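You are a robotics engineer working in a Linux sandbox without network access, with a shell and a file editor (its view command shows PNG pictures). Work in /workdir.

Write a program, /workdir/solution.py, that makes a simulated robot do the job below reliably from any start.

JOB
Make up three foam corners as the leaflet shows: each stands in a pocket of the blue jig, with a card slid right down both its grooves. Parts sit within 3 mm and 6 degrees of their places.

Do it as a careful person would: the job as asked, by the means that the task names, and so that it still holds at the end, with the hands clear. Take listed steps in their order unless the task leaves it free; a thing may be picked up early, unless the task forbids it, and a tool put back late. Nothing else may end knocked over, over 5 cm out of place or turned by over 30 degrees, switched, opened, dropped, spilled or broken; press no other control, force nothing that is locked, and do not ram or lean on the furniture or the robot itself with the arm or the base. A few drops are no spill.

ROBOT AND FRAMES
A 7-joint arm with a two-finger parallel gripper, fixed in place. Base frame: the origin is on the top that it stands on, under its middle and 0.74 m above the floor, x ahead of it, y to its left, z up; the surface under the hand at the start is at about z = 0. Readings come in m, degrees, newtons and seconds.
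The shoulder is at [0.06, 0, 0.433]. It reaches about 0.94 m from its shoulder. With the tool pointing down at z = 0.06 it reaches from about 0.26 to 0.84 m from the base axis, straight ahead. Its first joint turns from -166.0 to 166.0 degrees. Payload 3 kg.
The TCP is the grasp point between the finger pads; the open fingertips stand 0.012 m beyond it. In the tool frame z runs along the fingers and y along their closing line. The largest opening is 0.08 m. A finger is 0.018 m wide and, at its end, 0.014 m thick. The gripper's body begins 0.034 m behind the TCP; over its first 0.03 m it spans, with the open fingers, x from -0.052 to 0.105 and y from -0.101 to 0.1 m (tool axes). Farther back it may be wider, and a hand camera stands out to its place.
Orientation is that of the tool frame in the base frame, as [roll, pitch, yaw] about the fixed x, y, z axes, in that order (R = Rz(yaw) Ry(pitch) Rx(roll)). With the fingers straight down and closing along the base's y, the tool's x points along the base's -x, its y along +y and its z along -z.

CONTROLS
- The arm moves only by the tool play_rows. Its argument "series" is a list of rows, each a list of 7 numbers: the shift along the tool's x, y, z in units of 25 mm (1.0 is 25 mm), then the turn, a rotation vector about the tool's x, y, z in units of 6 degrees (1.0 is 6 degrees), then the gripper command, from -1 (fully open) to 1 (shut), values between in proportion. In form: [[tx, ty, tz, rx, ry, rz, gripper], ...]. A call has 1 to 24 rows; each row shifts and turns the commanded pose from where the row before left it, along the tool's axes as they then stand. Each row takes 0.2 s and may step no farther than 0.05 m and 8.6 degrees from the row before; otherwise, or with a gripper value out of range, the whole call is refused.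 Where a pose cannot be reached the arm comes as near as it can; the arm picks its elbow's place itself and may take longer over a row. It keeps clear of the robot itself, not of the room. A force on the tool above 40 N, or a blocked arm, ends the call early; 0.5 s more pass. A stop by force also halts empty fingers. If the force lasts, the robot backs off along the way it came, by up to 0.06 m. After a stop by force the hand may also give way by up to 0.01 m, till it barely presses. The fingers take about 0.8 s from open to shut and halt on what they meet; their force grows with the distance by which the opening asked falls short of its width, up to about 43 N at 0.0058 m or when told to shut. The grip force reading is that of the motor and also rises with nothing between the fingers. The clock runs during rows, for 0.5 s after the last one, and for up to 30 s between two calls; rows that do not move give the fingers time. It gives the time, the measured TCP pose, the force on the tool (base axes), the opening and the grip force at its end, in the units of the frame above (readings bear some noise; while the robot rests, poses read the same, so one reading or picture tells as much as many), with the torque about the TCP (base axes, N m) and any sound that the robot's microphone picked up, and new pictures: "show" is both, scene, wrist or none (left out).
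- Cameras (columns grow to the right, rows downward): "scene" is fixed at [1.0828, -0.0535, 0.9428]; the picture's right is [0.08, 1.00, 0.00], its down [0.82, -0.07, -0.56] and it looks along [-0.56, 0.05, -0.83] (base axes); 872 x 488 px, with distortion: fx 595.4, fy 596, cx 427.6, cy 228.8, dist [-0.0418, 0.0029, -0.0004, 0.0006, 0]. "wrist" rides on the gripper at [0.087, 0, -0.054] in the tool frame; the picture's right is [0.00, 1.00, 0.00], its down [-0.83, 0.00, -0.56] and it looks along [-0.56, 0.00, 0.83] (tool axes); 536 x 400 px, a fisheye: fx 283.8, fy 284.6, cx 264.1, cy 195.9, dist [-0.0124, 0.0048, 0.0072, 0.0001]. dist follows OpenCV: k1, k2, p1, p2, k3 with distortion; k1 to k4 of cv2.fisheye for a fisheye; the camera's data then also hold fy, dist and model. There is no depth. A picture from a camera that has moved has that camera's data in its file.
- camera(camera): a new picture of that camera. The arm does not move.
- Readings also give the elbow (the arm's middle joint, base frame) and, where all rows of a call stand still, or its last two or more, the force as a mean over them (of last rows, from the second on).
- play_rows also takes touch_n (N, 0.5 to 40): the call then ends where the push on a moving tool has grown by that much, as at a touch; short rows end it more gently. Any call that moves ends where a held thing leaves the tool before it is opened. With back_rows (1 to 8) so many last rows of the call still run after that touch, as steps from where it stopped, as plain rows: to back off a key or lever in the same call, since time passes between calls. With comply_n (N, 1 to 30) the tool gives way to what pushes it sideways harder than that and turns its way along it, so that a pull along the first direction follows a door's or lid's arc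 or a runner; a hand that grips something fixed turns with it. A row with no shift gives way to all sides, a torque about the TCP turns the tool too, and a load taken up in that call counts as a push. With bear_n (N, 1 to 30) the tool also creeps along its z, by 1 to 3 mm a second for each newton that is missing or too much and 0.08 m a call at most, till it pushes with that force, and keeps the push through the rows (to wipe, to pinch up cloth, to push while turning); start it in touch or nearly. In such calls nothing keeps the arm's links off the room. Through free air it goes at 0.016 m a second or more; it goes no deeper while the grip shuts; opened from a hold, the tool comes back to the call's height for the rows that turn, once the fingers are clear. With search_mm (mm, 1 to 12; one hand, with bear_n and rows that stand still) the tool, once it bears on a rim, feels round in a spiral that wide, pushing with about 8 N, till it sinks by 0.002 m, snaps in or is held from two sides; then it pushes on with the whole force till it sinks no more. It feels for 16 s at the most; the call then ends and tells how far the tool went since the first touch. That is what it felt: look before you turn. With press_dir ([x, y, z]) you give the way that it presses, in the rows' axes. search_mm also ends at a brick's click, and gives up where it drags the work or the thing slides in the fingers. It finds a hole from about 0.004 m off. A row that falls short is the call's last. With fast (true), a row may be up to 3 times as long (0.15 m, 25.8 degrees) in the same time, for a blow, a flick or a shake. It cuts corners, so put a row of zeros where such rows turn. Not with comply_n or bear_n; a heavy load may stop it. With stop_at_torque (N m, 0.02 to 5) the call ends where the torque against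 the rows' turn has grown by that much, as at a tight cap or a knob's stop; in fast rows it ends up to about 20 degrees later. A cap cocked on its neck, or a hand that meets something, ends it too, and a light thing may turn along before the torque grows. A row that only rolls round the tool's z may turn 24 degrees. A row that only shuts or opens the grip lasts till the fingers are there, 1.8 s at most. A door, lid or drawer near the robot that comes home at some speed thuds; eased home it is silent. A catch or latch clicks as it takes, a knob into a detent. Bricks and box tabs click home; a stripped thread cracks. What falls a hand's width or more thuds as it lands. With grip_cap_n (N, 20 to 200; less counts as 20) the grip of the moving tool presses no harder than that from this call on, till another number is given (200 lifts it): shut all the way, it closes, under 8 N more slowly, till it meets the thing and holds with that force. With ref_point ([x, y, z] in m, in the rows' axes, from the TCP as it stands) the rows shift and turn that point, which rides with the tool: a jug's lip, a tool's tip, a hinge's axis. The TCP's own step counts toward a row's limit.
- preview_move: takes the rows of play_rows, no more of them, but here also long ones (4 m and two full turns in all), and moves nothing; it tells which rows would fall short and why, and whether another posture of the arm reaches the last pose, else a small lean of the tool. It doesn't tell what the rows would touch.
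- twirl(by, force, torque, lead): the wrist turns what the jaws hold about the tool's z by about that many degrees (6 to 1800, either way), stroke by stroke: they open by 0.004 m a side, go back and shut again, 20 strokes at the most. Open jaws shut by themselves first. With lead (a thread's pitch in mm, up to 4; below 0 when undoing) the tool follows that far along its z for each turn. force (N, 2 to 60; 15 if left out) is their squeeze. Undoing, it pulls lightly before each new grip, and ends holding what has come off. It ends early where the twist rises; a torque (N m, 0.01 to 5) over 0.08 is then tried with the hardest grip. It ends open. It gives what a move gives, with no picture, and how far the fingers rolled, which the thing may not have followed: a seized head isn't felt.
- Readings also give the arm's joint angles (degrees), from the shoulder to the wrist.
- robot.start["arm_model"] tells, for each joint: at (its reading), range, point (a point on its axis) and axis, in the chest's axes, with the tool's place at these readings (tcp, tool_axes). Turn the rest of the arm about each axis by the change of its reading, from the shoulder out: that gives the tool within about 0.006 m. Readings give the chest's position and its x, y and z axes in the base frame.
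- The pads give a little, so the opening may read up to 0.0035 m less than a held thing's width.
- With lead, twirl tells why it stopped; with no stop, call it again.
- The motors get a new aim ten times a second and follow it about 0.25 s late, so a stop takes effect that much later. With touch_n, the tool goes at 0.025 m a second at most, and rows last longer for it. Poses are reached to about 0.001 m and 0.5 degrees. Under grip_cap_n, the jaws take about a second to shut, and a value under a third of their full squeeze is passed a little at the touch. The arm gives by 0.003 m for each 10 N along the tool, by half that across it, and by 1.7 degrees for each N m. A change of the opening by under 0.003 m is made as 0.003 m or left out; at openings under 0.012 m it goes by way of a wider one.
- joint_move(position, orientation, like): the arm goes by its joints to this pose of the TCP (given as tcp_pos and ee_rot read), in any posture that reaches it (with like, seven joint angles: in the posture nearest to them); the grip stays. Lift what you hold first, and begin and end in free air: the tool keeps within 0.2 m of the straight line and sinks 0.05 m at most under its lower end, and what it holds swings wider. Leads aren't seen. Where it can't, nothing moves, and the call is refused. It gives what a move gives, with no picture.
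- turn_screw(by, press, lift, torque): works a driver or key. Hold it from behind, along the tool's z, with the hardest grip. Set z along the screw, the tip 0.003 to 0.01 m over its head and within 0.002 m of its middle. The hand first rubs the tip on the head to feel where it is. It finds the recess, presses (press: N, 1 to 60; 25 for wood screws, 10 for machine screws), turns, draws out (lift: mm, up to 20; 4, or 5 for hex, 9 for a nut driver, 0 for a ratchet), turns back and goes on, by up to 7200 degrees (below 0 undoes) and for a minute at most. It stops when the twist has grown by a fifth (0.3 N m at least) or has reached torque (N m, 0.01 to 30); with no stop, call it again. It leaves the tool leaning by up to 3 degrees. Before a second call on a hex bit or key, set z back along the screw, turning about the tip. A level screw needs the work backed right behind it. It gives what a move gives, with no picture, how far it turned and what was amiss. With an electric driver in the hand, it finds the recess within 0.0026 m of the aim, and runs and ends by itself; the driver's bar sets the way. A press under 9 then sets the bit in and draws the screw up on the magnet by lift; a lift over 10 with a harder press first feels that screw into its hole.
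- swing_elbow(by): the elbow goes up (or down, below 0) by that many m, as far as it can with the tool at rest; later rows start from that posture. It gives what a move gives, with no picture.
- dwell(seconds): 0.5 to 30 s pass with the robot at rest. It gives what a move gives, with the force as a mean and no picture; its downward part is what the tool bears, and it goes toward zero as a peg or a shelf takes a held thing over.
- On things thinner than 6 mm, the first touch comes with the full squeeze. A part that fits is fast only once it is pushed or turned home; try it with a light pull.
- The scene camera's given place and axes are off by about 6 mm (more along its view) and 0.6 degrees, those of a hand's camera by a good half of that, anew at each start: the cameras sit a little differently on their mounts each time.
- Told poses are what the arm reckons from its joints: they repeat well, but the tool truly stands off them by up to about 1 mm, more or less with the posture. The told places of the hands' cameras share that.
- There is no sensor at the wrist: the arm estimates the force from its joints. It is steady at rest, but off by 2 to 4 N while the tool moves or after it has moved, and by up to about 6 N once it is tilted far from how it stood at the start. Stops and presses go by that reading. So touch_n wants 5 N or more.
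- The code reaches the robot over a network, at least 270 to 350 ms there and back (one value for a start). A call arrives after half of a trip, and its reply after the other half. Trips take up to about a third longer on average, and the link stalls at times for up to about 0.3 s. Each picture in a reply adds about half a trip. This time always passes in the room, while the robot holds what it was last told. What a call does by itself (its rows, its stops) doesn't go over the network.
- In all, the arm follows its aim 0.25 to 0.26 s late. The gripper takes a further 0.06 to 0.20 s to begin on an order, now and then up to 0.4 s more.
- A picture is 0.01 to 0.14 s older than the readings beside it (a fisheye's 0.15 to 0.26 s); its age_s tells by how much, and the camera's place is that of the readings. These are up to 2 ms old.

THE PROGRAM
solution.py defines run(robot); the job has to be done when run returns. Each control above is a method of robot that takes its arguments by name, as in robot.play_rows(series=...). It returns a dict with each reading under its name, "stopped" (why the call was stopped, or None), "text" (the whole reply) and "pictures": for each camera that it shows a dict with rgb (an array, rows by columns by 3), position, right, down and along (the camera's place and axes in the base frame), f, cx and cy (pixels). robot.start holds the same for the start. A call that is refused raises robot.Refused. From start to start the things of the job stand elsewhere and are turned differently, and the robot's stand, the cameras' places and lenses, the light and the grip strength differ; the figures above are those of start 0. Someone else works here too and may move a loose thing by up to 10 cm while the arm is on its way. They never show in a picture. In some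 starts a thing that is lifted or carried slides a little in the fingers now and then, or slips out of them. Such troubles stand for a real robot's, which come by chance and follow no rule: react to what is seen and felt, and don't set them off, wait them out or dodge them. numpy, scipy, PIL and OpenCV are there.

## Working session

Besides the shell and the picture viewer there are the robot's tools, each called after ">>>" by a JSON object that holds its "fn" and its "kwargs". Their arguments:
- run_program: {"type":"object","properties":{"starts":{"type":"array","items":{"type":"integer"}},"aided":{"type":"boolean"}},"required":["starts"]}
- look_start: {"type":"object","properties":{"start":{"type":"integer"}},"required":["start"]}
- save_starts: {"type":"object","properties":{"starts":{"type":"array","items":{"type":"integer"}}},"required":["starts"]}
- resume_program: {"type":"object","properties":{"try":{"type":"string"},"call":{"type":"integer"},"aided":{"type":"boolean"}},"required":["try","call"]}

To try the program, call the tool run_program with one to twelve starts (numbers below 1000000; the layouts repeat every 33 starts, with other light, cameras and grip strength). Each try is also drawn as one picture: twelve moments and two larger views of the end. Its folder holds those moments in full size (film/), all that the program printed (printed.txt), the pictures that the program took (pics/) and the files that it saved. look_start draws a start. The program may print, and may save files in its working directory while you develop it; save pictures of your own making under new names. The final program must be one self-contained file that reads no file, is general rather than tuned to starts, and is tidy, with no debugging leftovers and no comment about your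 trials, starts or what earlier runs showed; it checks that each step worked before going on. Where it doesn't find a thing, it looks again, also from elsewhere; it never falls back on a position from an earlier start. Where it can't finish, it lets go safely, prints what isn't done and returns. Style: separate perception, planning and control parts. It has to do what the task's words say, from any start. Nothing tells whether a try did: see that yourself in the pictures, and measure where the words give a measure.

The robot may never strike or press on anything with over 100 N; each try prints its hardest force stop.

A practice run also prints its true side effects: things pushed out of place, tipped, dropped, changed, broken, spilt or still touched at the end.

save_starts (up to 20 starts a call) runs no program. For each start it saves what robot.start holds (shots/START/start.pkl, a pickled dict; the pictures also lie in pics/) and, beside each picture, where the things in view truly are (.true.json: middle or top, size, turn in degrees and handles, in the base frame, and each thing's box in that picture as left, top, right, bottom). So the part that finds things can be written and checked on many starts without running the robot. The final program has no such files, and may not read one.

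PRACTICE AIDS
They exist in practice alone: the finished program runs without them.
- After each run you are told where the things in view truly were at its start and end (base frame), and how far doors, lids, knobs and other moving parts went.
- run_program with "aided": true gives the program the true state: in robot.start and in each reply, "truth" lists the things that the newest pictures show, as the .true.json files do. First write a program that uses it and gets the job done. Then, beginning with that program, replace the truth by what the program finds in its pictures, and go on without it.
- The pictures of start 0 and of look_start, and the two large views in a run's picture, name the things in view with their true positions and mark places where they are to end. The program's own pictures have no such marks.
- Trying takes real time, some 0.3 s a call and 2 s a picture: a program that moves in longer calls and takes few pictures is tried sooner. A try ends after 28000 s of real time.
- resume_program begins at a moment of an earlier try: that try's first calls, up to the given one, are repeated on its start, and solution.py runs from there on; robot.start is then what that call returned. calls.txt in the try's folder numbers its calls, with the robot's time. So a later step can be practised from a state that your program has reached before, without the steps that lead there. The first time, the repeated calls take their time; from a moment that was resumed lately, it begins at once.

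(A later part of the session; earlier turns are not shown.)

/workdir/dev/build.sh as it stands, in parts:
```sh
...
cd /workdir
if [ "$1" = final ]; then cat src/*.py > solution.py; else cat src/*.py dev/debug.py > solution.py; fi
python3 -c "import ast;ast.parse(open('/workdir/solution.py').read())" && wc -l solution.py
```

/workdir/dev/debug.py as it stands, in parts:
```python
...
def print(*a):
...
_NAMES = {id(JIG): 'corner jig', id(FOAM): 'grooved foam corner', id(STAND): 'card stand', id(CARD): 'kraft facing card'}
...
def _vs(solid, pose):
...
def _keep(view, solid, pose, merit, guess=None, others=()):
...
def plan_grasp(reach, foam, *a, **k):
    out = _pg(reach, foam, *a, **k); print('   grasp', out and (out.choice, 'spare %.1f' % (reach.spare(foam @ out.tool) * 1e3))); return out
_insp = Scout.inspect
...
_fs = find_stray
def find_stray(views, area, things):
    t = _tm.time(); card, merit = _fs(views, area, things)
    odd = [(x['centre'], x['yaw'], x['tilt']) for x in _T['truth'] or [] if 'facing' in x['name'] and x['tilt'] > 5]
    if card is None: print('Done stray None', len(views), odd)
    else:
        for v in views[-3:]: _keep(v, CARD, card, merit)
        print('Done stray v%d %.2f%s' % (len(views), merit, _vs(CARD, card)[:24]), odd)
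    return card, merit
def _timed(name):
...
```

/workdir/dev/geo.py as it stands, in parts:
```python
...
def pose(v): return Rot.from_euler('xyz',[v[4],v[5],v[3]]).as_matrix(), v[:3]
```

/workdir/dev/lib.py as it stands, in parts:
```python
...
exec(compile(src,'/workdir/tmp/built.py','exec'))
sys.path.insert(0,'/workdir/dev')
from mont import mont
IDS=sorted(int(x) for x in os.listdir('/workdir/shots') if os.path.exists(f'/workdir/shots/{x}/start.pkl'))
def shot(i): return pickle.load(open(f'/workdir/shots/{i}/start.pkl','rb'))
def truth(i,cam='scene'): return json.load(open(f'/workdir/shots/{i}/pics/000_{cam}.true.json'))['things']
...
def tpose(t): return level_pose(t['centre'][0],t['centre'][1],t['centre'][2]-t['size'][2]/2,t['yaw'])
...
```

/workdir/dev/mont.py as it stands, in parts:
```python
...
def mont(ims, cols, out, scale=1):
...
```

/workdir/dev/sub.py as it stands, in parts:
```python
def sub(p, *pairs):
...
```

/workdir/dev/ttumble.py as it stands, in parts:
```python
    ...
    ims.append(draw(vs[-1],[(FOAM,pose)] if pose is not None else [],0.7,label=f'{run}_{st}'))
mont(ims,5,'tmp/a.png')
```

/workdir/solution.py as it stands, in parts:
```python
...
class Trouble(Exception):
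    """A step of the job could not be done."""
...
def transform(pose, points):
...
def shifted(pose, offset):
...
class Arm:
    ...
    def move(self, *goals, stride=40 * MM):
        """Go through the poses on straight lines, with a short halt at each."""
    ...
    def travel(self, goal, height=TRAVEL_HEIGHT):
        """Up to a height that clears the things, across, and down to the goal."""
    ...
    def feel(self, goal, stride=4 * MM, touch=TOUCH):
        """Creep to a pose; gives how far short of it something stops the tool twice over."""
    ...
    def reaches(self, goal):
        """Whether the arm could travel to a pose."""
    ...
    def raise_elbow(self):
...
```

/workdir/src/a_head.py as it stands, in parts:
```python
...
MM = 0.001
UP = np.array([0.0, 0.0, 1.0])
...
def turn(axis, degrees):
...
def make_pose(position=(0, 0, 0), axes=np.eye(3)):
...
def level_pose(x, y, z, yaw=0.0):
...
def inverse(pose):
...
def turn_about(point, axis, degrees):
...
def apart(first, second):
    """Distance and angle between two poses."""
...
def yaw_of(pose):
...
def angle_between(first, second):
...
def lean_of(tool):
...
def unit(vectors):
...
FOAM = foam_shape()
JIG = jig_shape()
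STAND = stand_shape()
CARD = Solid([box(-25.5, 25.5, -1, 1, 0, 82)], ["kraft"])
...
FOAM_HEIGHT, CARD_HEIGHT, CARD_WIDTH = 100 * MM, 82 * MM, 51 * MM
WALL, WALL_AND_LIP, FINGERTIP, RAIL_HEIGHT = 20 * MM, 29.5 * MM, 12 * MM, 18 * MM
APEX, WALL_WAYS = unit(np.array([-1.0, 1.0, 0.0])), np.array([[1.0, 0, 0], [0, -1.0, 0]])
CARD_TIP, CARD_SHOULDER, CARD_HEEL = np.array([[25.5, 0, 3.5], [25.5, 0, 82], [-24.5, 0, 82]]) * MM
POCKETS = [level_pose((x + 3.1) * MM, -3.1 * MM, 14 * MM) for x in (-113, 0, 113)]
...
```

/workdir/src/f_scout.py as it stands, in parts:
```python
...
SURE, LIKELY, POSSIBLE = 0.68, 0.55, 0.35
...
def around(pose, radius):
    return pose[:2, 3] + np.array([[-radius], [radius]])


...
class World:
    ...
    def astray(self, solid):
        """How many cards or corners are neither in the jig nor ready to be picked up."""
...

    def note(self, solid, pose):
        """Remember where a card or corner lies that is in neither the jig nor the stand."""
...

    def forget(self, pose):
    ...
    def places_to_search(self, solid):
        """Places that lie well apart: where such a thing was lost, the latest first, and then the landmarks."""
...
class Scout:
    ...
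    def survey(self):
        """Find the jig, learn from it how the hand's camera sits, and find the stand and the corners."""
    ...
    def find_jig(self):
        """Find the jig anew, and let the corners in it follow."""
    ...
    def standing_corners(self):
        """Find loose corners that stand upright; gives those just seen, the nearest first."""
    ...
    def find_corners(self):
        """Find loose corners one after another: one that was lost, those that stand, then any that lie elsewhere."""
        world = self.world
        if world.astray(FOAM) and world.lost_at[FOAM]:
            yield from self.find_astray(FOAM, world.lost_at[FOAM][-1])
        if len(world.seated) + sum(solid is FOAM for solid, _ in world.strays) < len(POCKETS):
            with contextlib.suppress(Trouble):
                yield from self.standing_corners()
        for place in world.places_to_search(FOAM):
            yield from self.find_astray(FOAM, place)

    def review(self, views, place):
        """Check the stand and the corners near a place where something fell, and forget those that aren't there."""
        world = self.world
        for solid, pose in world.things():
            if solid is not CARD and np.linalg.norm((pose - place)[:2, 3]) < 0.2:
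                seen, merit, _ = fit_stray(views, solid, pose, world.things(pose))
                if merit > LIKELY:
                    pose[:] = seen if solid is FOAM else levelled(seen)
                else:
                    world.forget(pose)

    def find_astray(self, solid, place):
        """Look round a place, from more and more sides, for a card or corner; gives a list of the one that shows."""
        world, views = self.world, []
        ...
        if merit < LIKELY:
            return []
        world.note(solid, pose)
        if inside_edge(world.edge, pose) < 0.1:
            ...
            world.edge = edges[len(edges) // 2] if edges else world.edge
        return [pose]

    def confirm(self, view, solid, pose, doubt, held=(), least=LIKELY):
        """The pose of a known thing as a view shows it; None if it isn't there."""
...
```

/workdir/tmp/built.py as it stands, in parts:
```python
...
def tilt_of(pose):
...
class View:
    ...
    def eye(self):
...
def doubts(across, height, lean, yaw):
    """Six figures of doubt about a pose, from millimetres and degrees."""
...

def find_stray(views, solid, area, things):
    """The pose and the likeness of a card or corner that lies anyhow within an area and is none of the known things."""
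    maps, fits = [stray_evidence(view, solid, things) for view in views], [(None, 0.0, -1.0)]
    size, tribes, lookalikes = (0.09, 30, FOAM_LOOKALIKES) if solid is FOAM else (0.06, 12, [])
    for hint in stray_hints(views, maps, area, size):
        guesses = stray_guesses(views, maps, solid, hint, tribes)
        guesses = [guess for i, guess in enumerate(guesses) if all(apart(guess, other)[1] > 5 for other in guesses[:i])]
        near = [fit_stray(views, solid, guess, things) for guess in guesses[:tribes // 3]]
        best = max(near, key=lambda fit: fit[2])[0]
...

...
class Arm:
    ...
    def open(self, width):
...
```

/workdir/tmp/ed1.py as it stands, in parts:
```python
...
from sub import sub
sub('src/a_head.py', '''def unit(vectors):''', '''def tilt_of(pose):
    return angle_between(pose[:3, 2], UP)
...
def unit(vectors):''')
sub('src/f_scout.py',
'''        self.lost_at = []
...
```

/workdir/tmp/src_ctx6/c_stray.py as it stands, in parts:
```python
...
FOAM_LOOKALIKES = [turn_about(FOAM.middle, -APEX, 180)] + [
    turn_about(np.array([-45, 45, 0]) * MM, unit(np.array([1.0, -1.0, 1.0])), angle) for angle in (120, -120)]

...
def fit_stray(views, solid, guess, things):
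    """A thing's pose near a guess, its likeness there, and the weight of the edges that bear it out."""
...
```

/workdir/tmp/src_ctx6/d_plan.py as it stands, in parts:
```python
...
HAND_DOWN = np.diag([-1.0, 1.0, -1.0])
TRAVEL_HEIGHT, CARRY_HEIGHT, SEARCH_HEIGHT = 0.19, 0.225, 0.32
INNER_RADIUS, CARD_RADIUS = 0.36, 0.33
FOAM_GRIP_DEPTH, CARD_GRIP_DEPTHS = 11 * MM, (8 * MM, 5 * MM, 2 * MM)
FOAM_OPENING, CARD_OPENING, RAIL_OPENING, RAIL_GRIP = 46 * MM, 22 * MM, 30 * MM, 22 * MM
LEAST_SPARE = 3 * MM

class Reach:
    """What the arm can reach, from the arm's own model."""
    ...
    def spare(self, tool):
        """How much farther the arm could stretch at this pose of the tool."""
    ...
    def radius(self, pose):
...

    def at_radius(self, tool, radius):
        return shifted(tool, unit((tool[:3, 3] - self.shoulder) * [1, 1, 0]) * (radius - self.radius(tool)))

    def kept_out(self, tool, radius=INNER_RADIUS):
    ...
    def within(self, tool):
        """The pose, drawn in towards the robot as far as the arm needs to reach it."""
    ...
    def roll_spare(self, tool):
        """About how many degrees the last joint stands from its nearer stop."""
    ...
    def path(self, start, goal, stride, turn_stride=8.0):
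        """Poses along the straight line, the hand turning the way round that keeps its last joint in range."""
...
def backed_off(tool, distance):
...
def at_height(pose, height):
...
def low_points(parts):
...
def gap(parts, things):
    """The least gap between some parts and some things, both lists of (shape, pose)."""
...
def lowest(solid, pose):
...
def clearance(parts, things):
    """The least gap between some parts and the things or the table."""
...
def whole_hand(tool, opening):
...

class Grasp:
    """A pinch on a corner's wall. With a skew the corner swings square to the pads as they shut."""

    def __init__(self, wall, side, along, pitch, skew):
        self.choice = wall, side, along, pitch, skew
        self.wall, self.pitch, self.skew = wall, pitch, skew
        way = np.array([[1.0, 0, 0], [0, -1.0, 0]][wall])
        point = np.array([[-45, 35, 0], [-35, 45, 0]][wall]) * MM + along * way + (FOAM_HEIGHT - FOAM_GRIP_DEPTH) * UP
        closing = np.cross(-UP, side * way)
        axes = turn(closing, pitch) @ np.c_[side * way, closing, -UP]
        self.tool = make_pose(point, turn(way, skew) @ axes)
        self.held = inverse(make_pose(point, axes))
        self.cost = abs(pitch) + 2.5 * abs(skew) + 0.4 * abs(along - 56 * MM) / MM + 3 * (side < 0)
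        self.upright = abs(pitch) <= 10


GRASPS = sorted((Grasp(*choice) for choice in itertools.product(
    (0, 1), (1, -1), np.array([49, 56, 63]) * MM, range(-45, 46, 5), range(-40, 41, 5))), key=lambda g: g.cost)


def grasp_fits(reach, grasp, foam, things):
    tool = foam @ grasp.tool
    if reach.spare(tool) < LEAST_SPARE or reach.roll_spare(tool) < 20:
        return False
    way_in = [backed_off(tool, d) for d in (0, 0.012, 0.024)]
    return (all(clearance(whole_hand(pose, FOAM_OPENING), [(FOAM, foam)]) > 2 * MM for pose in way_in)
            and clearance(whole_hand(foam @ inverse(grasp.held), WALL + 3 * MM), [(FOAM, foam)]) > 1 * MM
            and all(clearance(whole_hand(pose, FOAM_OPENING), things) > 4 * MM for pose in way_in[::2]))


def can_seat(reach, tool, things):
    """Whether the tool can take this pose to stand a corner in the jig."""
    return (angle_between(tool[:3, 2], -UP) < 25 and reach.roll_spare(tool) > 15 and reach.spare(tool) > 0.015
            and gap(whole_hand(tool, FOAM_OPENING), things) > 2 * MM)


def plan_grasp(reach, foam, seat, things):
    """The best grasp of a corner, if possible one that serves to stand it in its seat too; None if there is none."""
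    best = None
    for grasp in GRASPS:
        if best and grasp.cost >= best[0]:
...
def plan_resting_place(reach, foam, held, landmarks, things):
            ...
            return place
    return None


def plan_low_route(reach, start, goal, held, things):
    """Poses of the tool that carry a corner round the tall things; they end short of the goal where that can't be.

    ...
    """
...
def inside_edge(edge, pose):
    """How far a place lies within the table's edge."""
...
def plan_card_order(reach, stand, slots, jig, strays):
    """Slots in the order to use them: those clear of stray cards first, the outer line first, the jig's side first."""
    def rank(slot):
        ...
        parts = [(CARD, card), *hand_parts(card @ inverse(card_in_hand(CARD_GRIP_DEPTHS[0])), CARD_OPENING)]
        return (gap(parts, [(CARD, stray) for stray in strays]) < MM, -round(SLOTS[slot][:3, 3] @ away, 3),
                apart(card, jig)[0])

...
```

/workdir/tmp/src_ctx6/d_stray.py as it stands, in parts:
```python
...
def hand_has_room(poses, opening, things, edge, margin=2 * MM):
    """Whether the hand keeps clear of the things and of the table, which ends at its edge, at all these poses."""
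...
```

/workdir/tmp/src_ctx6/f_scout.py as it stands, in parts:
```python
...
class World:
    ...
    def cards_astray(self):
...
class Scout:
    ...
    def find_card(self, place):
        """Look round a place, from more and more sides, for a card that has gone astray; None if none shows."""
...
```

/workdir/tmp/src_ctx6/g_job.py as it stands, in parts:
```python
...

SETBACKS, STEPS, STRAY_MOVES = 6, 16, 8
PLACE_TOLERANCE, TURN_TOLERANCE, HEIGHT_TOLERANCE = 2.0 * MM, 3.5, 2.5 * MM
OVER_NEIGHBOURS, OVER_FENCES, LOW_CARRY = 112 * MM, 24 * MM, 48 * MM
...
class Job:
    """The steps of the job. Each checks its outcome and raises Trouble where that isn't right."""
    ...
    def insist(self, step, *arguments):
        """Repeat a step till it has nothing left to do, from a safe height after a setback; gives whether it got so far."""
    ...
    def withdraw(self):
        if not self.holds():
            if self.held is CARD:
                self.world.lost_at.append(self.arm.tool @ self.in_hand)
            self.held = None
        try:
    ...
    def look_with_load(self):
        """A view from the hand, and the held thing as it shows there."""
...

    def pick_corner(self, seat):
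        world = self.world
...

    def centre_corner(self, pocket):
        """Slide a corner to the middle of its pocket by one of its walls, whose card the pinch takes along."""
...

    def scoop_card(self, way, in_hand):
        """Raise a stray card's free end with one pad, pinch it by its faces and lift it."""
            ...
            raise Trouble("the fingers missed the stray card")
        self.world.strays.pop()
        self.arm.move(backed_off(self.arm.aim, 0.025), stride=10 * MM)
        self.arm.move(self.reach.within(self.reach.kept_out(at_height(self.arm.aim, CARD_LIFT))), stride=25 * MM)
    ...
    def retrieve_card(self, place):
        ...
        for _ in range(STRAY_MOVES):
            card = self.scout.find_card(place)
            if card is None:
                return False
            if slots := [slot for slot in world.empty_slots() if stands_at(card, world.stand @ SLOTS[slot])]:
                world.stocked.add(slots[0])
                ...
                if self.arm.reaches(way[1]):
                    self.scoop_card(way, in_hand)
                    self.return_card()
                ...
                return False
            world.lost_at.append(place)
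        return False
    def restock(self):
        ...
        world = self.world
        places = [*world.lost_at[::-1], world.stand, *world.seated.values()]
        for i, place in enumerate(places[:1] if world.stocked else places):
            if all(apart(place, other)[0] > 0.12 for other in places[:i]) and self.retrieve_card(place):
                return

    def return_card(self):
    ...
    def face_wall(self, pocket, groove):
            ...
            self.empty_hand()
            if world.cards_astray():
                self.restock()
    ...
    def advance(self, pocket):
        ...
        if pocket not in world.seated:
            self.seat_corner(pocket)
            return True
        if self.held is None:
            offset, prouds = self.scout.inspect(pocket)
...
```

```bash
cd /workdir; cat > tmp/ed2.py <<'EOF'
import sys; sys.path.insert(0,'/workdir/dev')
from sub import sub
s=open('src/f_scout.py').read()
a=s.index('    def review(self'); b=s.index('    def find_astray(self')
s=s[:a]+'''    def review(self, views, place):
        """Check the stand and the loose corners near a place where something fell; forget corners that aren't there."""
        world = self.world
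        if apart(place, world.stand)[0] < 0.2:
            stand = self.confirm(views[0], STAND, world.stand, doubts(4, 0.5, 0.1, 3))
            world.stand = world.stand if stand is None else stand
        for foam in [foam for foam in world.loose if apart(place, foam)[0] < 0.2]:
            world.forget(foam)
            seen, merit, _ = fit_stray(views, FOAM, foam, world.things())
            if merit > LIKELY:
                world.note(FOAM, seen)

'''+s[b:]
open('src/f_scout.py','w').write(s)
sub('src/f_scout.py','''        if len(world.seated) + sum(solid is FOAM for solid, _ in world.strays) < len(POCKETS):
            with contextlib.suppress(Trouble):
                yield from self.standing_corners()
        for place in world.places_to_search(FOAM):
            yield from self.find_astray(FOAM, place)
''','''        if world.loose or world.missing(FOAM):
            with contextlib.suppress(Trouble):
                yield from self.standing_corners()
        for place in world.places_to_search(FOAM):
            if world.missing(FOAM) or any(apart(place, foam)[0] < 0.12 for foam in world.lying(FOAM)):
                yield from self.find_astray(FOAM, place)
''',
'''    def note(self, solid, pose):''','''    def lying(self, solid):
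        return [pose for other, pose in self.strays if other is solid]

    def missing(self, solid):
        return self.astray(solid) > len(self.lying(solid))

    def note(self, solid, pose):''')

s=open('src/d_plan.py').read()
a=s.index('class Grasp:'); b=s.index('def plan_low_route(')
s=s[:a]+'''class Grasp:
    """A pinch on a corner's wall, or on its end with the lip. With a skew the corner swings square to the pads."""

    def __init__(self, wall, side, along, depth, pitch, skew=0):
        self.wall, self.skew, self.width = wall, skew, WALL if along < LIP_BEGINS else WALL_AND_LIP
        way = WALL_WAYS[wall]
        point = APEX_FOOT + along * way + self.width / 2 * WALL_WAYS[1 - wall] + (FOAM_HEIGHT - depth) * UP
        closing = np.cross(-UP, side * way)
        axes = turn(closing, side * pitch) @ np.c_[side * way, closing, -UP]
        self.tool = make_pose(point, turn(way, skew) @ axes)
        self.held = inverse(make_pose(point, axes))
        self.cost = abs(pitch) + 2.5 * abs(skew) + 0.4 * abs(along - 56 * MM) / MM + 3 * (side < 0)
        self.upright = abs(pitch) <= 10


def grasps(*ranges):
    return sorted((Grasp(*choice) for choice in itertools.product((0, 1), (1, -1), *ranges)), key=lambda g: g.cost)


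TOP_GRASPS = grasps(np.array([49, 56, 63]) * MM, [11 * MM], range(-45, 46, 5), range(-40, 41, 5))
END_GRASPS = grasps([83 * MM], [20 * MM, 50 * MM], [-45, -35, -52, -70, -90, -110, -128, -135, -145])
STANCES = [np.eye(4)] + [make_pose(45 * MM * UP, turn(np.cross(way, UP), 90)) @ make_pose(-FOAM.middle)
                         for way in WALL_WAYS]


def grasp_fits(reach, grasp, foam, things):
    tool = foam @ grasp.tool
    if reach.spare(tool) < LEAST_SPARE or reach.roll_spare(tool) < 20 or lean_of(tool) > MOST_LEAN:
        return False
    way_in = [backed_off(tool, d) for d in (0, 0.012, 0.024)]
    return (all(clearance(whole_hand(pose, FOAM_OPENING), [(FOAM, foam)]) > 2 * MM for pose in way_in)
            and clearance(whole_hand(foam @ inverse(grasp.held), grasp.width + 3 * MM), [(FOAM, foam)]) > 1 * MM
            and all(clearance(whole_hand(pose, FOAM_OPENING), things) > 4 * MM for pose in way_in[::2]))


def can_seat(reach, tool, things):
    """Whether the tool can take this pose to stand a corner in the jig."""
    return (lean_of(tool) < 25 and reach.roll_spare(tool) > 15 and reach.spare(tool) > 0.015
            and gap(whole_hand(tool, FOAM_OPENING), things) > 2 * MM)


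def plan_grasp(reach, foam, seat, things):
    """The best grasp of a corner's top, if possible one that serves to stand it in its seat too; None if there is none."""
    best = None
    for grasp in TOP_GRASPS:
        if best and grasp.cost >= best[0]:
            break
        tool, placing = foam @ grasp.tool, seat @ inverse(grasp.held)
        if reach.spare(tool) < LEAST_SPARE:
            continue
        direct = grasp.upright and reach.roll_spare(placing) > 20 and reach.spare(placing) > 0.02
        cost = grasp.cost + 0.2 * max(0, 70 - reach.roll_spare(tool)) + 0.5 * max(0, 0.02 - reach.spare(tool)) / MM
        cramp = 0.2 * max(0, 70 - reach.roll_spare(placing)) + 0.5 * max(0, 0.34 - reach.radius(placing)) / MM
        cost += min(cramp, 29) if direct else 30
        if (not best or cost < best[0]) and grasp_fits(reach, grasp, foam, things):
            best = cost, grasp
    return best and best[1]


def resting_places(reach, foam, held, landmarks, things):
    """Free places within easy reach, among the landmarks, where a held corner can be put down to be taken anew.

    It is stood upright if the hand can lean that far, and else laid on a wall with its top towards the robot.
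    """
    stance = next(stance for stance in STANCES if lean_of(stance @ inverse(held)) < MOST_LEAN or stance is STANCES[-1])
    corners = np.array([pose[:2, 3] for pose in landmarks])
    weights = np.array([w for w in itertools.product(range(7), repeat=len(corners)) if sum(w) == 6]) / 6
    options = []
    for (x, y), swing in itertools.product(weights @ corners, range(-180, 180, 30)):
        place = level_pose(x, y, 6 * MM, yaw_of(foam @ inverse(stance)) + swing) @ stance
        tool = place @ inverse(held)
        if (reach.radius(place) < 0.76 and reach.spare(tool) > 0.02 and reach.roll_spare(tool) > 20
                and angle_between(place[:3, 2], (reach.shoulder - place[:3, 3]) * [1, 1, 0] + UP) < 65):
            options.append((apart(place, foam)[0] + abs(swing) * MM, place, tool))
    for _, place, tool in sorted(options, key=lambda option: option[0]):
        if gap([(FOAM, place)], things) > 25 * MM and clearance(whole_hand(tool, FOAM_OPENING), things) > 6 * MM:
            yield place


'''+s[b:]
s=s.replace('''FOAM_GRIP_DEPTH, CARD_GRIP_DEPTHS = 11 * MM, (8 * MM, 5 * MM, 2 * MM)''','''CARD_GRIP_DEPTHS = 8 * MM, 5 * MM, 2 * MM''')
s=s.replace('''LEAST_SPARE = 3 * MM''','''LEAST_SPARE, MOST_LEAN = 3 * MM, 56''')
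s=s.replace("gap(parts, [(CARD, stray) for stray in strays]) < MM","gap(parts, strays) < MM").replace("those clear of stray cards first","those clear of stray things first")
open('src/d_plan.py','w').write(s)
sub('src/a_head.py','''WALL, WALL_AND_LIP, FINGERTIP, RAIL_HEIGHT = 20 * MM, 29.5 * MM, 12 * MM, 18 * MM
APEX, WALL_WAYS = unit(np.array([-1.0, 1.0, 0.0])), np.array([[1.0, 0, 0], [0, -1.0, 0]])
''','''WALL, WALL_AND_LIP, LIP_BEGINS, FINGERTIP, RAIL_HEIGHT = np.array([20, 29.5, 76, 12, 18]) * MM
APEX_FOOT, WALL_WAYS = np.array([-45, 45, 0]) * MM, np.array([[1.0, 0, 0], [0, -1.0, 0]])
APEX = unit(APEX_FOOT)
''')
sub('src/c_stray.py','turn_about(np.array([-45, 45, 0]) * MM, unit','turn_about(APEX_FOOT, unit')
EOF
python3 tmp/ed2.py; python3 - <<'EOF'
exec(open('/workdir/dev/lib.py').read())
for i in IDS:
    d=shot(i); R=Reach(d); T=truth(i); jig=[tpose(t) for t in T if t['name']=='corner jig'][0]
    F=sorted([tpose(t) for t in T if t['name']=='grooved foam corner'],key=R.radius); s=f'{i:2d}'
    for k,f in enumerate(F):
        things=[(FOAM,p) for p in F[k+1:]]+[(JIG,jig)]+[(FOAM,jig@POCKETS[j]) for j in range(k)]
        g=plan_grasp(R,f,jig@POCKETS[k],things)
        if not g: s+=' | NONE'; continue
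        D=can_seat(R,jig@POCKETS[k]@inverse(g.held),things)
        s+=' | r%.2f lean%3.0f k%3d %s'%(R.radius(f),lean_of(f@g.tool),g.skew,'D' if D else 'R')
        if not D:
            p=next(resting_places(R,f,g.held,F+[jig],things),None); s+=' rest'+('NONE' if p is None else '%.0f %.0f'%(apart(p,f)[0]*1e3,apart(p,f)[1]))
    print(s)
EOF
```

```text
 0 | r0.65 lean  0 k  0 D | r0.71 lean  0 k  0 D | r0.77 lean  0 k  0 D
 1 | r0.60 lean  0 k  0 D | r0.72 lean  0 k  0 D | r0.77 lean  0 k  0 D
 2 | r0.64 lean  0 k  0 D | r0.80 lean  0 k  0 D | r0.80 lean  0 k  0 D
 4 | r0.62 lean  0 k  0 D | r0.72 lean  0 k  0 D | r0.83 lean  5 k  0 D
 5 | r0.73 lean  0 k  0 D | r0.84 lean 10 k  0 D | r0.87 lean 15 k 15 D
 6 | r0.66 lean  0 k  0 D | r0.74 lean  0 k  0 D | r0.87 lean 35 k  0 R rest131 0
 7 | r0.72 lean  0 k  0 D | r0.84 lean 10 k  0 D | r0.87 lean 16 k 15 D
 8 | r0.70 lean  0 k  0 D | r0.80 lean  0 k  0 D | r0.86 lean 20 k  0 D
 9 | r0.67 lean  0 k  0 D | r0.77 lean  0 k  0 D | r0.88 lean 25 k  0 R rest128 0
10 | r0.64 lean  0 k  0 D | r0.75 lean  0 k  0 D | r0.76 lean  0 k  0 D
11 | r0.73 lean  0 k  0 D | r0.82 lean  5 k  0 D | r0.86 lean 18 k 15 D
12 | r0.74 lean  0 k  0 D | r0.86 lean 25 k  0 R rest142 0 | r0.90 lean 33 k-30 R rest149 0
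13 | r0.65 lean  0 k  0 D | r0.78 lean  0 k  0 D | r0.79 lean 10 k  0 D
14 | r0.68 lean  0 k  0 D | r0.79 lean  0 k  0 D | r0.85 lean 10 k-10 D
15 | r0.72 lean  0 k  0 D | r0.83 lean 10 k  0 D | r0.84 lean 11 k -5 D
16 | r0.74 lean  0 k  0 D | r0.85 lean 38 k-15 R rest131 0 | r0.87 lean 20 k-20 D
17 | r0.73 lean  0 k  0 D | r0.86 lean 20 k  0 R rest108 60 | r0.86 lean 41 k-10 R rest121 30
18 | r0.66 lean  0 k  0 D | r0.77 lean  0 k  0 D | r0.78 lean  0 k  0 D
19 | r0.73 lean  0 k  0 D | r0.84 lean  7 k -5 D | r0.84 lean 10 k  0 D
20 | r0.71 lean  0 k  0 D | r0.83 lean 10 k  0 D | r0.83 lean  5 k  5 D
21 | r0.66 lean  0 k  0 D | r0.80 lean  0 k  0 D | r0.84 lean  5 k  0 D
22 | r0.73 lean  0 k  0 D | r0.84 lean  7 k -5 D | r0.85 lean 20 k  0 R rest105 0
23 | r0.72 lean  0 k  0 D | r0.86 lean 25 k  0 R rest123 0 | r0.89 lean 25 k-25 D
24 | r0.66 lean  0 k  0 D | r0.83 lean 10 k  0 D | r0.88 lean 18 k-15 D
25 | r0.71 lean  0 k  0 D | r0.83 lean 10 k  0 D | r0.83 lean  5 k  0 D
26 | r0.68 lean  0 k  0 D | r0.87 lean 18 k 15 D | r0.88 lean 25 k 25 D
27 | r0.66 lean  0 k  0 D | r0.77 lean  0 k  0 D | r0.85 lean 25 k  0 R rest103 0
28 | r0.73 lean  0 k  0 D | r0.84 lean 10 k  0 D | r0.84 lean 20 k  0 R rest103 60
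29 | r0.68 lean  0 k  0 D | r0.79 lean  0 k  0 D | r0.80 lean  0 k  0 D
30 | r0.63 lean  0 k  0 D | r0.74 lean  0 k  0 D | r0.74 lean  0 k  0 D
31 | r0.66 lean  0 k  0 D | r0.78 lean  0 k  0 D | r0.81 lean  0 k  0 D
32 | r0.63 lean  0 k  0 D | r0.71 lean  0 k  0 D | r0.83 lean 10 k  0 D
36 | r0.70 lean  0 k  0 D | r0.82 lean  5 k  0 D | r0.84 lean 11 k -5 D
```

```bash
cd /workdir; cat > tmp/ed3.py <<'EOF'
import sys; sys.path.insert(0,'/workdir/dev')
from sub import sub
sub('src/d_plan.py','''        if (reach.radius(place) < 0.76 and reach.spare(tool) > 0.02 and reach.roll_spare(tool) > 20
                and angle_between(place[:3, 2], (reach.shoulder - place[:3, 3]) * [1, 1, 0] + UP) < 65):
''','''        if (reach.radius(place) < 0.76 and reach.spare(tool) > 0.02 and reach.roll_spare(tool) > 20
                and abs(place[:3, 2] @ reach.outward(place)) < 0.6):
''','and else laid on a wall with its top towards the robot.','and else laid on a wall, crosswise to the arm.',
'''    def at_radius(self, tool, radius):
        return shifted(tool, unit((tool[:3, 3] - self.shoulder) * [1, 1, 0]) * (radius - self.radius(tool)))
''','''    def outward(self, pose):
        return unit((pose[:3, 3] - self.shoulder) * [1, 1, 0])

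    def at_radius(self, tool, radius):
        return shifted(tool, self.outward(tool) * (radius - self.radius(tool)))
''')
s=open('src/d_stray.py').read()
s+='''

HINGE, HOOK = np.array([[14.75, -14.75, 0], [-9, 9, 92]]) * MM


def plan_tipping(reach, foam, edge, things):
    """Poses of the shut fingers that slip under the ridge of a corner lying like a roof, and tip it onto its floor."""
    def tipped(angle):
        return foam @ turn_about(HINGE, np.cross(UP, APEX), angle)

    tool = foam @ make_pose(HOOK, np.c_[unit(APEX - UP), np.cross(APEX, UP), -unit(APEX + UP)])
    tool = tool @ make_pose((-11 * MM, 0, -3 * MM))
    way = [backed_off(tool, 0.04)] + [shifted(tool, transform(tipped(angle), HOOK) - transform(foam, HOOK))
                                      for angle in range(0, 64, 9)]
    tall = [thing for thing in things if thing[0] in (FOAM, CARD)]
    if (foam[2, :3] @ APEX > 0.9 and all(reach.spare(pose) > 0.01 and reach.roll_spare(pose) > 15 for pose in way)
            and hand_has_room(way, 0, things, edge) and inside_edge(edge, tipped(90)) > 0.03
            and gap([(FOAM, tipped(80))], tall) > 0):
        return way
    return None
'''
open('src/d_stray.py','w').write(s)
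s=open('src/g_job.py').read()
a=s.index('    def pick_corner(self'); b=s.index('    def centre_corner(self')
s=s[:a]+'''    def choose_grasp(self, foam, seat):
        things = self.world.things(foam)
        if tilt_of(foam) < TUMBLED and (grasp := plan_grasp(self.reach, foam, seat, things)):
            return grasp
        return next((grasp for grasp in END_GRASPS if tilt_of(foam) > 3 and grasp_fits(self.reach, grasp, foam, things)
                     and self.arm.reaches(foam @ grasp.tool)), None)

    def lift_corner(self, foam, grasp):
        stood = self.grip_corner(foam, grasp)
        if foam in_loose:
            self.world.vacated.append(stood)
        self.world.forget(foam)
        rise = max(LOW_CARRY - lowest(FOAM, self.arm.aim @ self.in_hand), 0.02)
        self.arm.move(self.reach.within(shifted(self.arm.aim, rise * UP)), stride=10 * MM)
        self.look_with_load()

    def tip_corner(self, foam, way):
        self.arm.open(0.0)
        self.arm.travel(way[0])
        if self.arm.feel(way[1]) > 3 * MM:
            raise Trouble("the fingers met something on the way under the corner")
        self.arm.move(*way[2:], stride=6 * MM)
        self.arm.move(backed_off(self.arm.aim, 0.05), stride=20 * MM)

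    def pick_corner(self, seat):
        """Lift the first loose corner that can be gripped, or tip one up that lies like a roof."""
        world = self.world
        for foam in self.scout.find_corners():
            if grasp := self.choose_grasp(foam, seat):
                return self.lift_corner(foam, grasp)
            if (way := plan_tipping(self.reach, foam, world.edge, world.things(foam))) and self.arm.reaches(way[1]):
                return self.tip_corner(foam, way)
        raise Trouble("no loose corner can be gripped")

    def carry_corner(self, place):
        """Take the held corner to above a place, low over the table as far as there is a way; gives how high above."""
        world, arm = self.world, self.arm
        height = LOW_CARRY - lowest(FOAM, place)
        goal, tumbled = self.tool_for(place, height), max(tilt_of(arm.aim @ self.in_hand), tilt_of(place)) > TUMBLED
        if world.astray(FOAM) == 1 + len(world.lying(FOAM)) and arm.aim[2, 3] < TRAVEL_HEIGHT and not tumbled:
            route = plan_low_route(self.reach, arm.aim, goal, self.in_hand, world.things())
            arm.move(*route, stride=25 * MM)
            if route[-1] is goal:
                arm.raise_elbow()
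                return height
        arm.travel(self.tool_for(place, OVER_NEIGHBOURS), SWING_HEIGHT if tumbled else CARRY_HEIGHT)
        return OVER_NEIGHBOURS

    def rest_corner(self):
        """Put the held corner down on a free place."""
        world = self.world
        places = resting_places(self.reach, self.arm.aim @ self.in_hand, self.in_hand,
                                [world.jig, *world.vacated[:3]], world.things())
        place = next((place for place in itertools.islice(places, 40) if self.arm.reaches(self.tool_for(place))), None)
        if place is None:
            raise Trouble("there is no free place to put the corner on")
        self.carry_corner(place)
        self.arm.move(self.tool_for(place, 0.02))
        self.look_with_load()
        self.arm.feel(self.tool_for(place, -7 * MM), 2 * MM)
        world.note(FOAM, self.arm.tool @ self.in_hand)
        self.release()

    def seat_corner(self, pocket):
        """Bring the held corner down into a pocket, looking at both on the way, and let it go there."""
        world = self.world
        for height, doubt in ((self.carry_corner(world.seat(pocket)), 3), (OVER_FENCES, 1)):
            self.arm.move(self.tool_for(world.seat(pocket), height))
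            view, load = self.look_with_load()
            jig = self.scout.confirm(view, JIG, world.jig, doubts(doubt, 1, 0.2, 1), load, POSSIBLE)
            if jig is None:
                self.withdraw()
                self.scout.find_jig()
                raise Trouble("the jig wasn't where it had been")
            world.jig = jig
        self.arm.move(self.tool_for(world.seat(pocket), OVER_FENCES - 2 * MM))
        self.arm.feel(self.tool_for(world.seat(pocket), -0.5 * MM))
        foam = self.look_with_load()[1][0][1]
        if (foam - world.seat(pocket))[2, 3] > 4 * MM:
            raise Trouble("the corner doesn't go down into its pocket")
        world.seated[pocket] = foam
        self.release()

    def fetch_corner(self, pocket):
        """Do the next thing that brings a corner to an empty pocket."""
        seat = self.world.seat(pocket)
        if self.held is not FOAM:
            self.empty_hand()
            self.pick_corner(seat)
        elif can_seat(self.reach, self.tool_for(seat), self.world.things()):
            self.seat_corner(pocket)
        else:
            self.rest_corner()

'''.replace("if foam in_loose:","if not self.world.lost_at[FOAM]:")+s[b:]
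open('src/g_job.py','w').write(s)
sub('src/g_job.py',
'''            if self.held is CARD:
                self.world.lost_at.append(self.arm.tool @ self.in_hand)
''','''            if self.held in (FOAM, CARD):
                self.world.lost_at[self.held].append(self.arm.tool @ self.in_hand)
''',
'''            self.seat_corner(pocket)
            return True
        if self.held is None:''','''            self.fetch_corner(pocket)
            return True
        if self.held is None:''',
'SETBACKS, STEPS, STRAY_MOVES = 6, 16, 8','SETBACKS, STEPS, STRAY_MOVES, TUMBLED = 6, 30, 8, 35',
'''    def scoop_card(self, way, in_hand):''','''    def scoop_card(self, card, way, in_hand):''',
'''        self.world.strays.pop()
        self.arm.move(backed_off''','''        self.world.forget(card)
        self.arm.move(backed_off''',
'''            card = self.scout.find_card(place)
            if card is None:
                return False
''','''            card = self.scout.find_astray(CARD, place)
            if card is None:
                return False
''',
'''                world.strays.pop()
                return True''','''                world.forget(card)
                return True''',
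'self.scoop_card(way, in_hand)','self.scoop_card(card, way, in_hand)',
'world.lost_at.append(place)','world.lost_at[CARD].append(place)',
'''        places = [*world.lost_at[::-1], world.stand, *world.seated.values()]
        for i, place in enumerate(places[:1] if world.stocked else places):
            if all(apart(place, other)[0] > 0.12 for other in places[:i]) and self.retrieve_card(place):
                return
''','''        for place in world.places_to_search(CARD)[:1 if world.stocked else None]:
            if self.retrieve_card(place):
                return
''',
'world.cards_astray()','world.astray(CARD)')
sub('src/d_plan.py','TRAVEL_HEIGHT, CARRY_HEIGHT, SEARCH_HEIGHT = 0.19, 0.225, 0.32','TRAVEL_HEIGHT, CARRY_HEIGHT, SWING_HEIGHT, SEARCH_HEIGHT = 0.19, 0.225, 0.26, 0.32')
sub('src/f_scout.py',
'''        if world.astray(FOAM) and world.lost_at[FOAM]:
            yield from self.find_astray(FOAM, world.lost_at[FOAM][-1])
''','''        for place in world.lost_at[FOAM][-1:]:
            if world.astray(FOAM) and (foam := self.find_astray(FOAM, place)) is not None:
                yield foam
''',
'''            if world.missing(FOAM) or any(apart(place, foam)[0] < 0.12 for foam in world.lying(FOAM)):
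                yield from self.find_astray(FOAM, place)
''','''            likely = world.missing(FOAM) or any(apart(place, foam)[0] < 0.12 for foam in world.lying(FOAM))
            if likely and (foam := self.find_astray(FOAM, place)) is not None:
                yield foam
''',
'for a card or corner; gives a list of the one that shows."""','for a card or corner that has gone astray; None if none shows."""',
'''            return []
        world.note''','''            return None
        world.note''',
'        return [pose]\n','        return pose\n')
sub('dev/debug.py',
'''def find_stray(views, area, things):
    t = _tm.time(); card, merit = _fs(views, area, things)
    odd = [(x['centre'], x['yaw'], x['tilt']) for x in _T['truth'] or [] if 'facing' in x['name'] and x['tilt'] > 5]
    if card is None: print('Done stray None', len(views), odd)
    else:
        for v in views[-3:]: _keep(v, CARD, card, merit)
        print('Done stray v%d %.2f%s' % (len(views), merit, _vs(CARD, card)[:24]), odd)
''','''def find_stray(views, solid, area, things):
    t = _tm.time(); card, merit = _fs(views, solid, area, things)
    odd = [(np.round(np.array(x['centre']) * 1e3).astype(int).tolist(), x['tilt']) for x in _T['truth'] or [] if x['name'] == _NAMES[id(solid)] and x['tilt'] > 3]
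    if card is None: print('Done stray None', len(views), odd)
    else:
        for v in views[-3:]: _keep(v, solid, card, merit)
        print('Done stray %s v%d/%d %.2f t%.0f%s' % (_NAMES[id(solid)][-6:], len(views), views[-1].index, merit, tilt_of(card), _vs(solid, card)[:24]), odd)
''',
"print('   grasp', out and (out.choice, 'spare","print('   grasp', out and (out.wall, round(out.cost), out.skew, 'spare")
EOF
python3 tmp/ed3.py; dev/build.sh
cat > dev/exp7.py <<'EOF'

# ---- set a corner down tumbled, then let the job go on
import zlib as _zl
_MODES = 'DB'
def _tumble(job, mode, rng):
    arm, world, reach = job.arm, job.world, job.reach
    job.pick_corner(world.seat(len(world.seated)))
    wall = 0 if abs((inverse(job.in_hand)[:3, 3] - APEX_FOOT) @ WALL_WAYS[0]) > 0.03 else 1
    axis, angle, final = (np.cross(APEX, UP), 72, 90) if mode == 'D' else (np.cross(WALL_WAYS[wall], UP), 58, 90)
    pts = np.array([p[:2, 3] for p in [world.jig, *world.vacated[:1], *world.loose]])
    for _ in range(3000):
        w = rng.dirichlet(np.ones(len(pts)) * 0.7); x, y = w @ pts + rng.normal(0, 0.03, 2); yaw = rng.uniform(-180, 180)
        f = level_pose(x, y, 0.06, yaw) @ make_pose(axes=turn(axis, angle)) @ make_pose(-FOAM.middle)
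        tool = job.tool_for(f)
        low = min(lowest(FOAM, f), low_points(whole_hand(tool, 0.06))[:, 2].min())
        f, tool = (shifted(p, (0.011 - low) * UP) for p in (f, tool))
        if (reach.spare(tool) > 0.03 and reach.roll_spare(tool) > 30 and reach.radius(tool) > 0.42 and gap([(FOAM, f)], world.things()) > 0.02
                and gap(whole_hand(tool, 0.07), world.things()) > 0.01 and gap(whole_hand(backed_off(tool, 0.06), 0.07), world.things()) > 0.01
                and inside_edge(world.edge, f) > 0.09 and arm.reaches(tool)): break
    else: raise Trouble('no place for the experiment')
    arm.travel(at_height(tool, 0.2), 0.27); arm.move(tool, stride=0.02)
    arm.open(0.066); job.held = None; arm.move(backed_off(arm.aim, 0.06), stride=0.015)
    world.lost_at[FOAM].append(f); job.withdraw()
def _run(robot):
    job = Job(robot); world = job.world
    rng = np.random.default_rng(_zl.crc32(robot.start['pictures']['scene']['rgb'].tobytes()))
    job.scout.survey()
    for pocket, mode in enumerate(_MODES):
        try: _tumble(job, mode, rng)
        except Trouble as t: print('Done setup failed', t); job.withdraw()
        def step():
            if pocket in world.seated: return False
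            job.fetch_corner(pocket); return True
        print('Done', mode, job.insist(step))
for _name in ('tip_corner', 'lift_corner', 'rest_corner'):
    def _w(name=_name, old=getattr(Job, _name)):
        def new(s, *a):
            print('Done ' + name, *((a[1].width, round(a[1].cost), round(lean_of(a[0] @ a[1].tool))) if name == 'lift_corner' else ())); return old(s, *a)
        setattr(Job, name, new)
    _w()
EOF
cat src/*.py dev/debug.py dev/exp7.py > solution.py; python3 -m pyflakes solution.py 2>/dev/null | head
```

```text
2277 solution.py
```

>>> {"fn": "run_program", "kwargs": {"starts": [18,21,25], "aided": true}}

```text
start 18: the program ran to its end; ended at 400 s after 152 calls; force stops 0; side effects: none; picture: runs/032_start18/film.png
truly, at the start (base frame, m): corner jig middle [0.494, -0.123, 0.015], turned -96.0 degrees; grooved foam corner middle [0.721, -0.422, 0.056], turned 137.0 degrees; kraft facing card middle [0.326, 0.09, 0.047], turned 135.0 degrees; kraft facing card middle [0.285, 0.049, 0.047], turned 135.0 degrees; grooved foam corner middle [0.636, -0.328, 0.056], turned -135.0 degrees; kraft facing card middle [0.248, 0.012, 0.047], turned 135.0 degrees; kraft facing card middle [0.264, 0.147, 0.047], turned 135.0 degrees; grooved foam corner middle [0.77, -0.29, 0.056], turned 46.0 degrees; kraft facing card middle [0.225, 0.108, 0.047], turned 135.0 degrees; kraft facing card middle [0.186, 0.069, 0.047], turned 135.0 degrees; card stand middle [0.256, 0.079, 0.012], turned 135.0 degrees
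truly, at the end (base frame, m): corner jig middle [0.494, -0.123, 0.015], turned -96.0 degrees; grooved foam corner middle [0.49, -0.126, 0.064], turned -96.0 degrees; kraft facing card middle [0.326, 0.09, 0.047], turned 135.0 degrees; kraft facing card middle [0.285, 0.049, 0.047], turned 135.0 degrees; grooved foam corner middle [0.568, -0.385, 0.024], turned -47.0 degrees; kraft facing card middle [0.248, 0.012, 0.047], turned 135.0 degrees; kraft facing card middle [0.264, 0.147, 0.047], turned 135.0 degrees; grooved foam corner middle [0.502, -0.014, 0.064], turned -96.0 degrees; kraft facing card middle [0.225, 0.108, 0.047], turned 135.0 degrees; kraft facing card middle [0.186, 0.069, 0.047], turned 135.0 degrees; corner board middle [0.723, -0.333, 0.003], turned 133.0 degrees; corner leaflet middle [0.221, -0.346, 0.133], turned 145.0 degrees; card stand middle [0.256, 0.079, 0.012], turned 135.0 degrees
17 Done lift_corner 0.02 0 0
43 Done stray corner v3/12 0.83 t95 err [0.1 0.  0.1] -50.5 [([574, -384, 25], 95)]
45 Done lift_corner 0.02 0 1
64 Done D True
73 Done stray corner v3/21 0.85 t95 err [ 0.3  0.1 -0.1] -5 [([574, -384, 25], 95)]
75 Done lift_corner 0.02 0 0
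97 Done stray corner v3/27 0.86 t90 err [0.1 0.9 0.2] -0.2 [([674, -246, 51], 90), ([574, -384, 25], 95)]
98 Done lift_corner 0.029500000000000002 46 55
107 Done rest_corner
124 Done stray corner v3/33 0.47 t90 err [278.7 -65.4 -14.9] [([568, -385, 24], 95)]
127 Done stray corner v4/34 0.49 t90 err [242.1 -21.3 -23.5] [([568, -385, 24], 95)]
130 Done stray corner v5/35 0.32 t94 err [265.7   6.1 -32. ] [([568, -385, 24], 95)]
132 Done stray corner v6/36 0.33 t32 err [191.9 255.4 -52.2] [([568, -385, 24], 95)]
135 Done lift_corner 0.02 0 1
152 Done B True

start 21: the program ran to its end; ended at 252 s after 103 calls; force stops 0; side effects: none; picture: runs/032_start21/film.png
truly, at the start (base frame, m): corner jig middle [0.423, 0.37, 0.015], turned -101.0 degrees; grooved foam corner middle [0.85, 0.273, 0.055], turned 134.0 degrees; kraft facing card middle [0.167, 0.394, 0.047], turned 180.0 degrees; kraft facing card middle [0.167, 0.335, 0.047], turned 180.0 degrees; grooved foam corner middle [0.65, 0.289, 0.056], turned -88.0 degrees; kraft facing card middle [0.167, 0.284, 0.047], turned 180.0 degrees; kraft facing card middle [0.083, 0.39, 0.047], turned 180.0 degrees; grooved foam corner middle [0.695, 0.486, 0.056], turned 137.0 degrees; kraft facing card middle [0.083, 0.335, 0.047], turned 180.0 degrees; kraft facing card middle [0.083, 0.28, 0.047], turned 180.0 degrees; card stand middle [0.125, 0.337, 0.012], turned 180.0 degrees; corner leaflet middle [0.482, 0.023, 0.133], turned 175.0 degrees; corner board middle [0.714, 0.349, 0.003], turned 180.0 degrees
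truly, at the end (base frame, m): corner jig middle [0.423, 0.37, 0.015], turned -101.0 degrees; grooved foam corner middle [0.419, 0.367, 0.064], turned -101.0 degrees; kraft facing card middle [0.167, 0.394, 0.047], turned 180.0 degrees; kraft facing card middle [0.167, 0.335, 0.047], turned 180.0 degrees; grooved foam corner middle [0.636, 0.28, 0.027], turned -23.0 degrees; kraft facing card middle [0.167, 0.284, 0.047], turned 180.0 degrees; kraft facing card middle [0.083, 0.39, 0.047], turned 180.0 degrees; grooved foam corner middle [0.441, 0.478, 0.064], turned -101.0 degrees; kraft facing card middle [0.083, 0.335, 0.047], turned 180.0 degrees; kraft facing card middle [0.083, 0.28, 0.047], turned 180.0 degrees; corner board middle [0.714, 0.349, 0.003], turned 180.0 degrees; corner leaflet middle [0.474, -0.009, 0.133], turned 170.0 degrees; card stand middle [0.125, 0.337, 0.012], turned 180.0 degrees
20 Done lift_corner 0.02 0 0
54 Done stray corner v3/12 0.86 t90 err [-0.5  0.3  0.1] -4 [([850, 273, 55], 5), ([636, 280, 27], 90)]
75 Done D True
82 Done stray corner v3/21 0.89 t90 err [-0.2  0.2  0.3] -4 [([850, 273, 55], 5), ([636, 280, 27], 90)]
84 Done lift_corner 0.02 20 3
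91 Done setup failed no place for the experiment
103 Done B True

start 25: the program ran to its end; ended at 253 s after 104 calls; force stops 0; side effects: none; picture: runs/032_start25/film.png
truly, at the start (base frame, m): corner jig middle [0.454, 0.294, 0.015], turned 73.0 degrees; grooved foam corner middle [0.858, 0.225, 0.056], turned -176.0 degrees; kraft facing card middle [0.217, 0.344, 0.047], turned 180.0 degrees; kraft facing card middle [0.217, 0.285, 0.047], turned 180.0 degrees; grooved foam corner middle [0.732, 0.227, 0.056], turned -88.0 degrees; kraft facing card middle [0.217, 0.234, 0.047], turned 180.0 degrees; kraft facing card middle [0.133, 0.34, 0.047], turned 180.0 degrees; grooved foam corner middle [0.777, 0.422, 0.056], turned 147.0 degrees; kraft facing card middle [0.133, 0.285, 0.047], turned 180.0 degrees; kraft facing card middle [0.133, 0.23, 0.047], turned 180.0 degrees; corner leaflet middle [0.453, -0.031, 0.133], turned -176.0 degrees; corner board middle [0.795, 0.287, 0.003], turned 180.0 degrees; card stand middle [0.175, 0.287, 0.012], turned 180.0 degrees
truly, at the end (base frame, m): corner jig middle [0.454, 0.294, 0.015], turned 73.0 degrees; grooved foam corner middle [0.426, 0.187, 0.064], turned 73.0 degrees; kraft facing card middle [0.217, 0.344, 0.047], turned 180.0 degrees; kraft facing card middle [0.217, 0.285, 0.047], turned 180.0 degrees; grooved foam corner middle [0.673, 0.24, 0.026], turned -25.0 degrees; kraft facing card middle [0.217, 0.234, 0.047], turned 180.0 degrees; kraft facing card middle [0.133, 0.34, 0.047], turned 180.0 degrees; grooved foam corner middle [0.458, 0.296, 0.064], turned 73.0 degrees; kraft facing card middle [0.133, 0.285, 0.047], turned 180.0 degrees; kraft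 facing card middle [0.133, 0.23, 0.047], turned 180.0 degrees; card stand middle [0.175, 0.287, 0.012], turned 180.0 degrees; corner leaflet middle [0.453, -0.031, 0.133], turned -176.0 degrees; corner board middle [0.795, 0.287, 0.003], turned 180.0 degrees
22 Done lift_corner 0.02 0 0
54 Done stray corner v3/12 0.87 t94 err [-0.9  0.7  0.4] -4 [([673, 240, 26], 94)]
56 Done lift_corner 0.02 16 10
77 Done D True
83 Done stray corner v3/21 0.88 t94 err [-0.7  0.6  0.5] -4 [([673, 240, 26], 94)]
85 Done lift_corner 0.02 8 5
92 Done setup failed no place for the experiment
104 Done B True
```

```bash
cd /workdir; python3 - <<'EOF'
exec(open('/workdir/dev/lib.py').read())
ims=[]
for i in IDS:
    T=truth(i); L=[t for t in T if 'leaflet' in t['name']]; B=[t for t in T if 'board' in t['name']]
    jig=[tpose(t) for t in T if t['name']=='corner jig'][0]
    if L: print(i,L[0]['centre'],L[0]['size'],L[0]['yaw'],L[0]['tilt'],'board',B[0]['size'] if B else None)
    else: print(i,'no leaflet')
for i in IDS[:33:2][:16]:
    im=shot(i)['pictures']['scene']['rgb'][:,:,::-1]; im=cv2.resize(im,None,fx=.5,fy=.5,interpolation=cv2.INTER_AREA); cv2.putText(im,str(i),(4,14),0,.5,(0,255,255),1); ims.append(im)
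mont(ims,4,'tmp/a.png')
EOF
```

```text
0 [0.289, -0.316, 0.133] [0.42, 0.193, 0.265] 141.0 0 board [0.245, 0.245, 0.006]
1 no leaflet
2 [0.464, -0.008, 0.133] [0.42, 0.193, 0.265] 177.0 0 board None
4 [0.399, 0.006, 0.133] [0.42, 0.193, 0.265] -180.0 0 board [0.245, 0.245, 0.006]
5 [0.489, 0.034, 0.133] [0.42, 0.193, 0.265] -173.0 0 board None
6 [0.436, -0.037, 0.133] [0.42, 0.193, 0.265] -174.0 0 board [0.245, 0.245, 0.006]
7 no leaflet
8 [0.317, -0.32, 0.133] [0.42, 0.193, 0.265] 127.0 0 board None
9 [0.397, 0.002, 0.133] [0.42, 0.193, 0.265] 175.0 0 board [0.245, 0.245, 0.006]
10 [0.401, 0.062, 0.133] [0.42, 0.193, 0.265] -179.0 0 board [0.245, 0.245, 0.006]
11 [0.528, 0.023, 0.133] [0.42, 0.193, 0.265] 169.0 0 board None
12 [0.457, 0.009, 0.133] [0.42, 0.193, 0.265] -175.0 0 board None
13 no leaflet
14 [0.426, 0.001, 0.133] [0.42, 0.193, 0.265] -166.0 0 board None
15 no leaflet
16 no leaflet
17 no leaflet
18 no leaflet
19 [0.514, 0.034, 0.133] [0.42, 0.193, 0.265] -178.0 0 board None
20 no leaflet
21 [0.482, 0.023, 0.133] [0.42, 0.193, 0.265] 175.0 0 board [0.245, 0.245, 0.006]
22 [0.539, 0.038, 0.133] [0.42, 0.193, 0.265] -177.0 0 board [0.245, 0.245, 0.006]
23 [0.472, 0.05, 0.133] [0.42, 0.193, 0.265] 172.0 0 board None
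24 [0.443, 0.037, 0.133] [0.42, 0.193, 0.265] -172.0 0 board None
25 [0.453, -0.031, 0.133] [0.42, 0.193, 0.265] -176.0 0 board [0.245, 0.245, 0.006]
26 [0.418, 0.017, 0.133] [0.42, 0.193, 0.265] -175.0 0 board None
27 [0.402, -0.048, 0.133] [0.42, 0.193, 0.265] -177.0 0 board [0.245, 0.245, 0.006]
28 no leaflet
29 [0.396, 0.035, 0.133] [0.42, 0.193, 0.265] 172.0 0 board [0.245, 0.245, 0.006]
30 [0.429, 0.026, 0.133] [0.42, 0.193, 0.265] -178.0 0 board [0.245, 0.245, 0.006]
31 no leaflet
32 no leaflet
36 [0.502, 0.033, 0.133] [0.42, 0.193, 0.265] 173.0 0 board [0.245, 0.245, 0.006]
```

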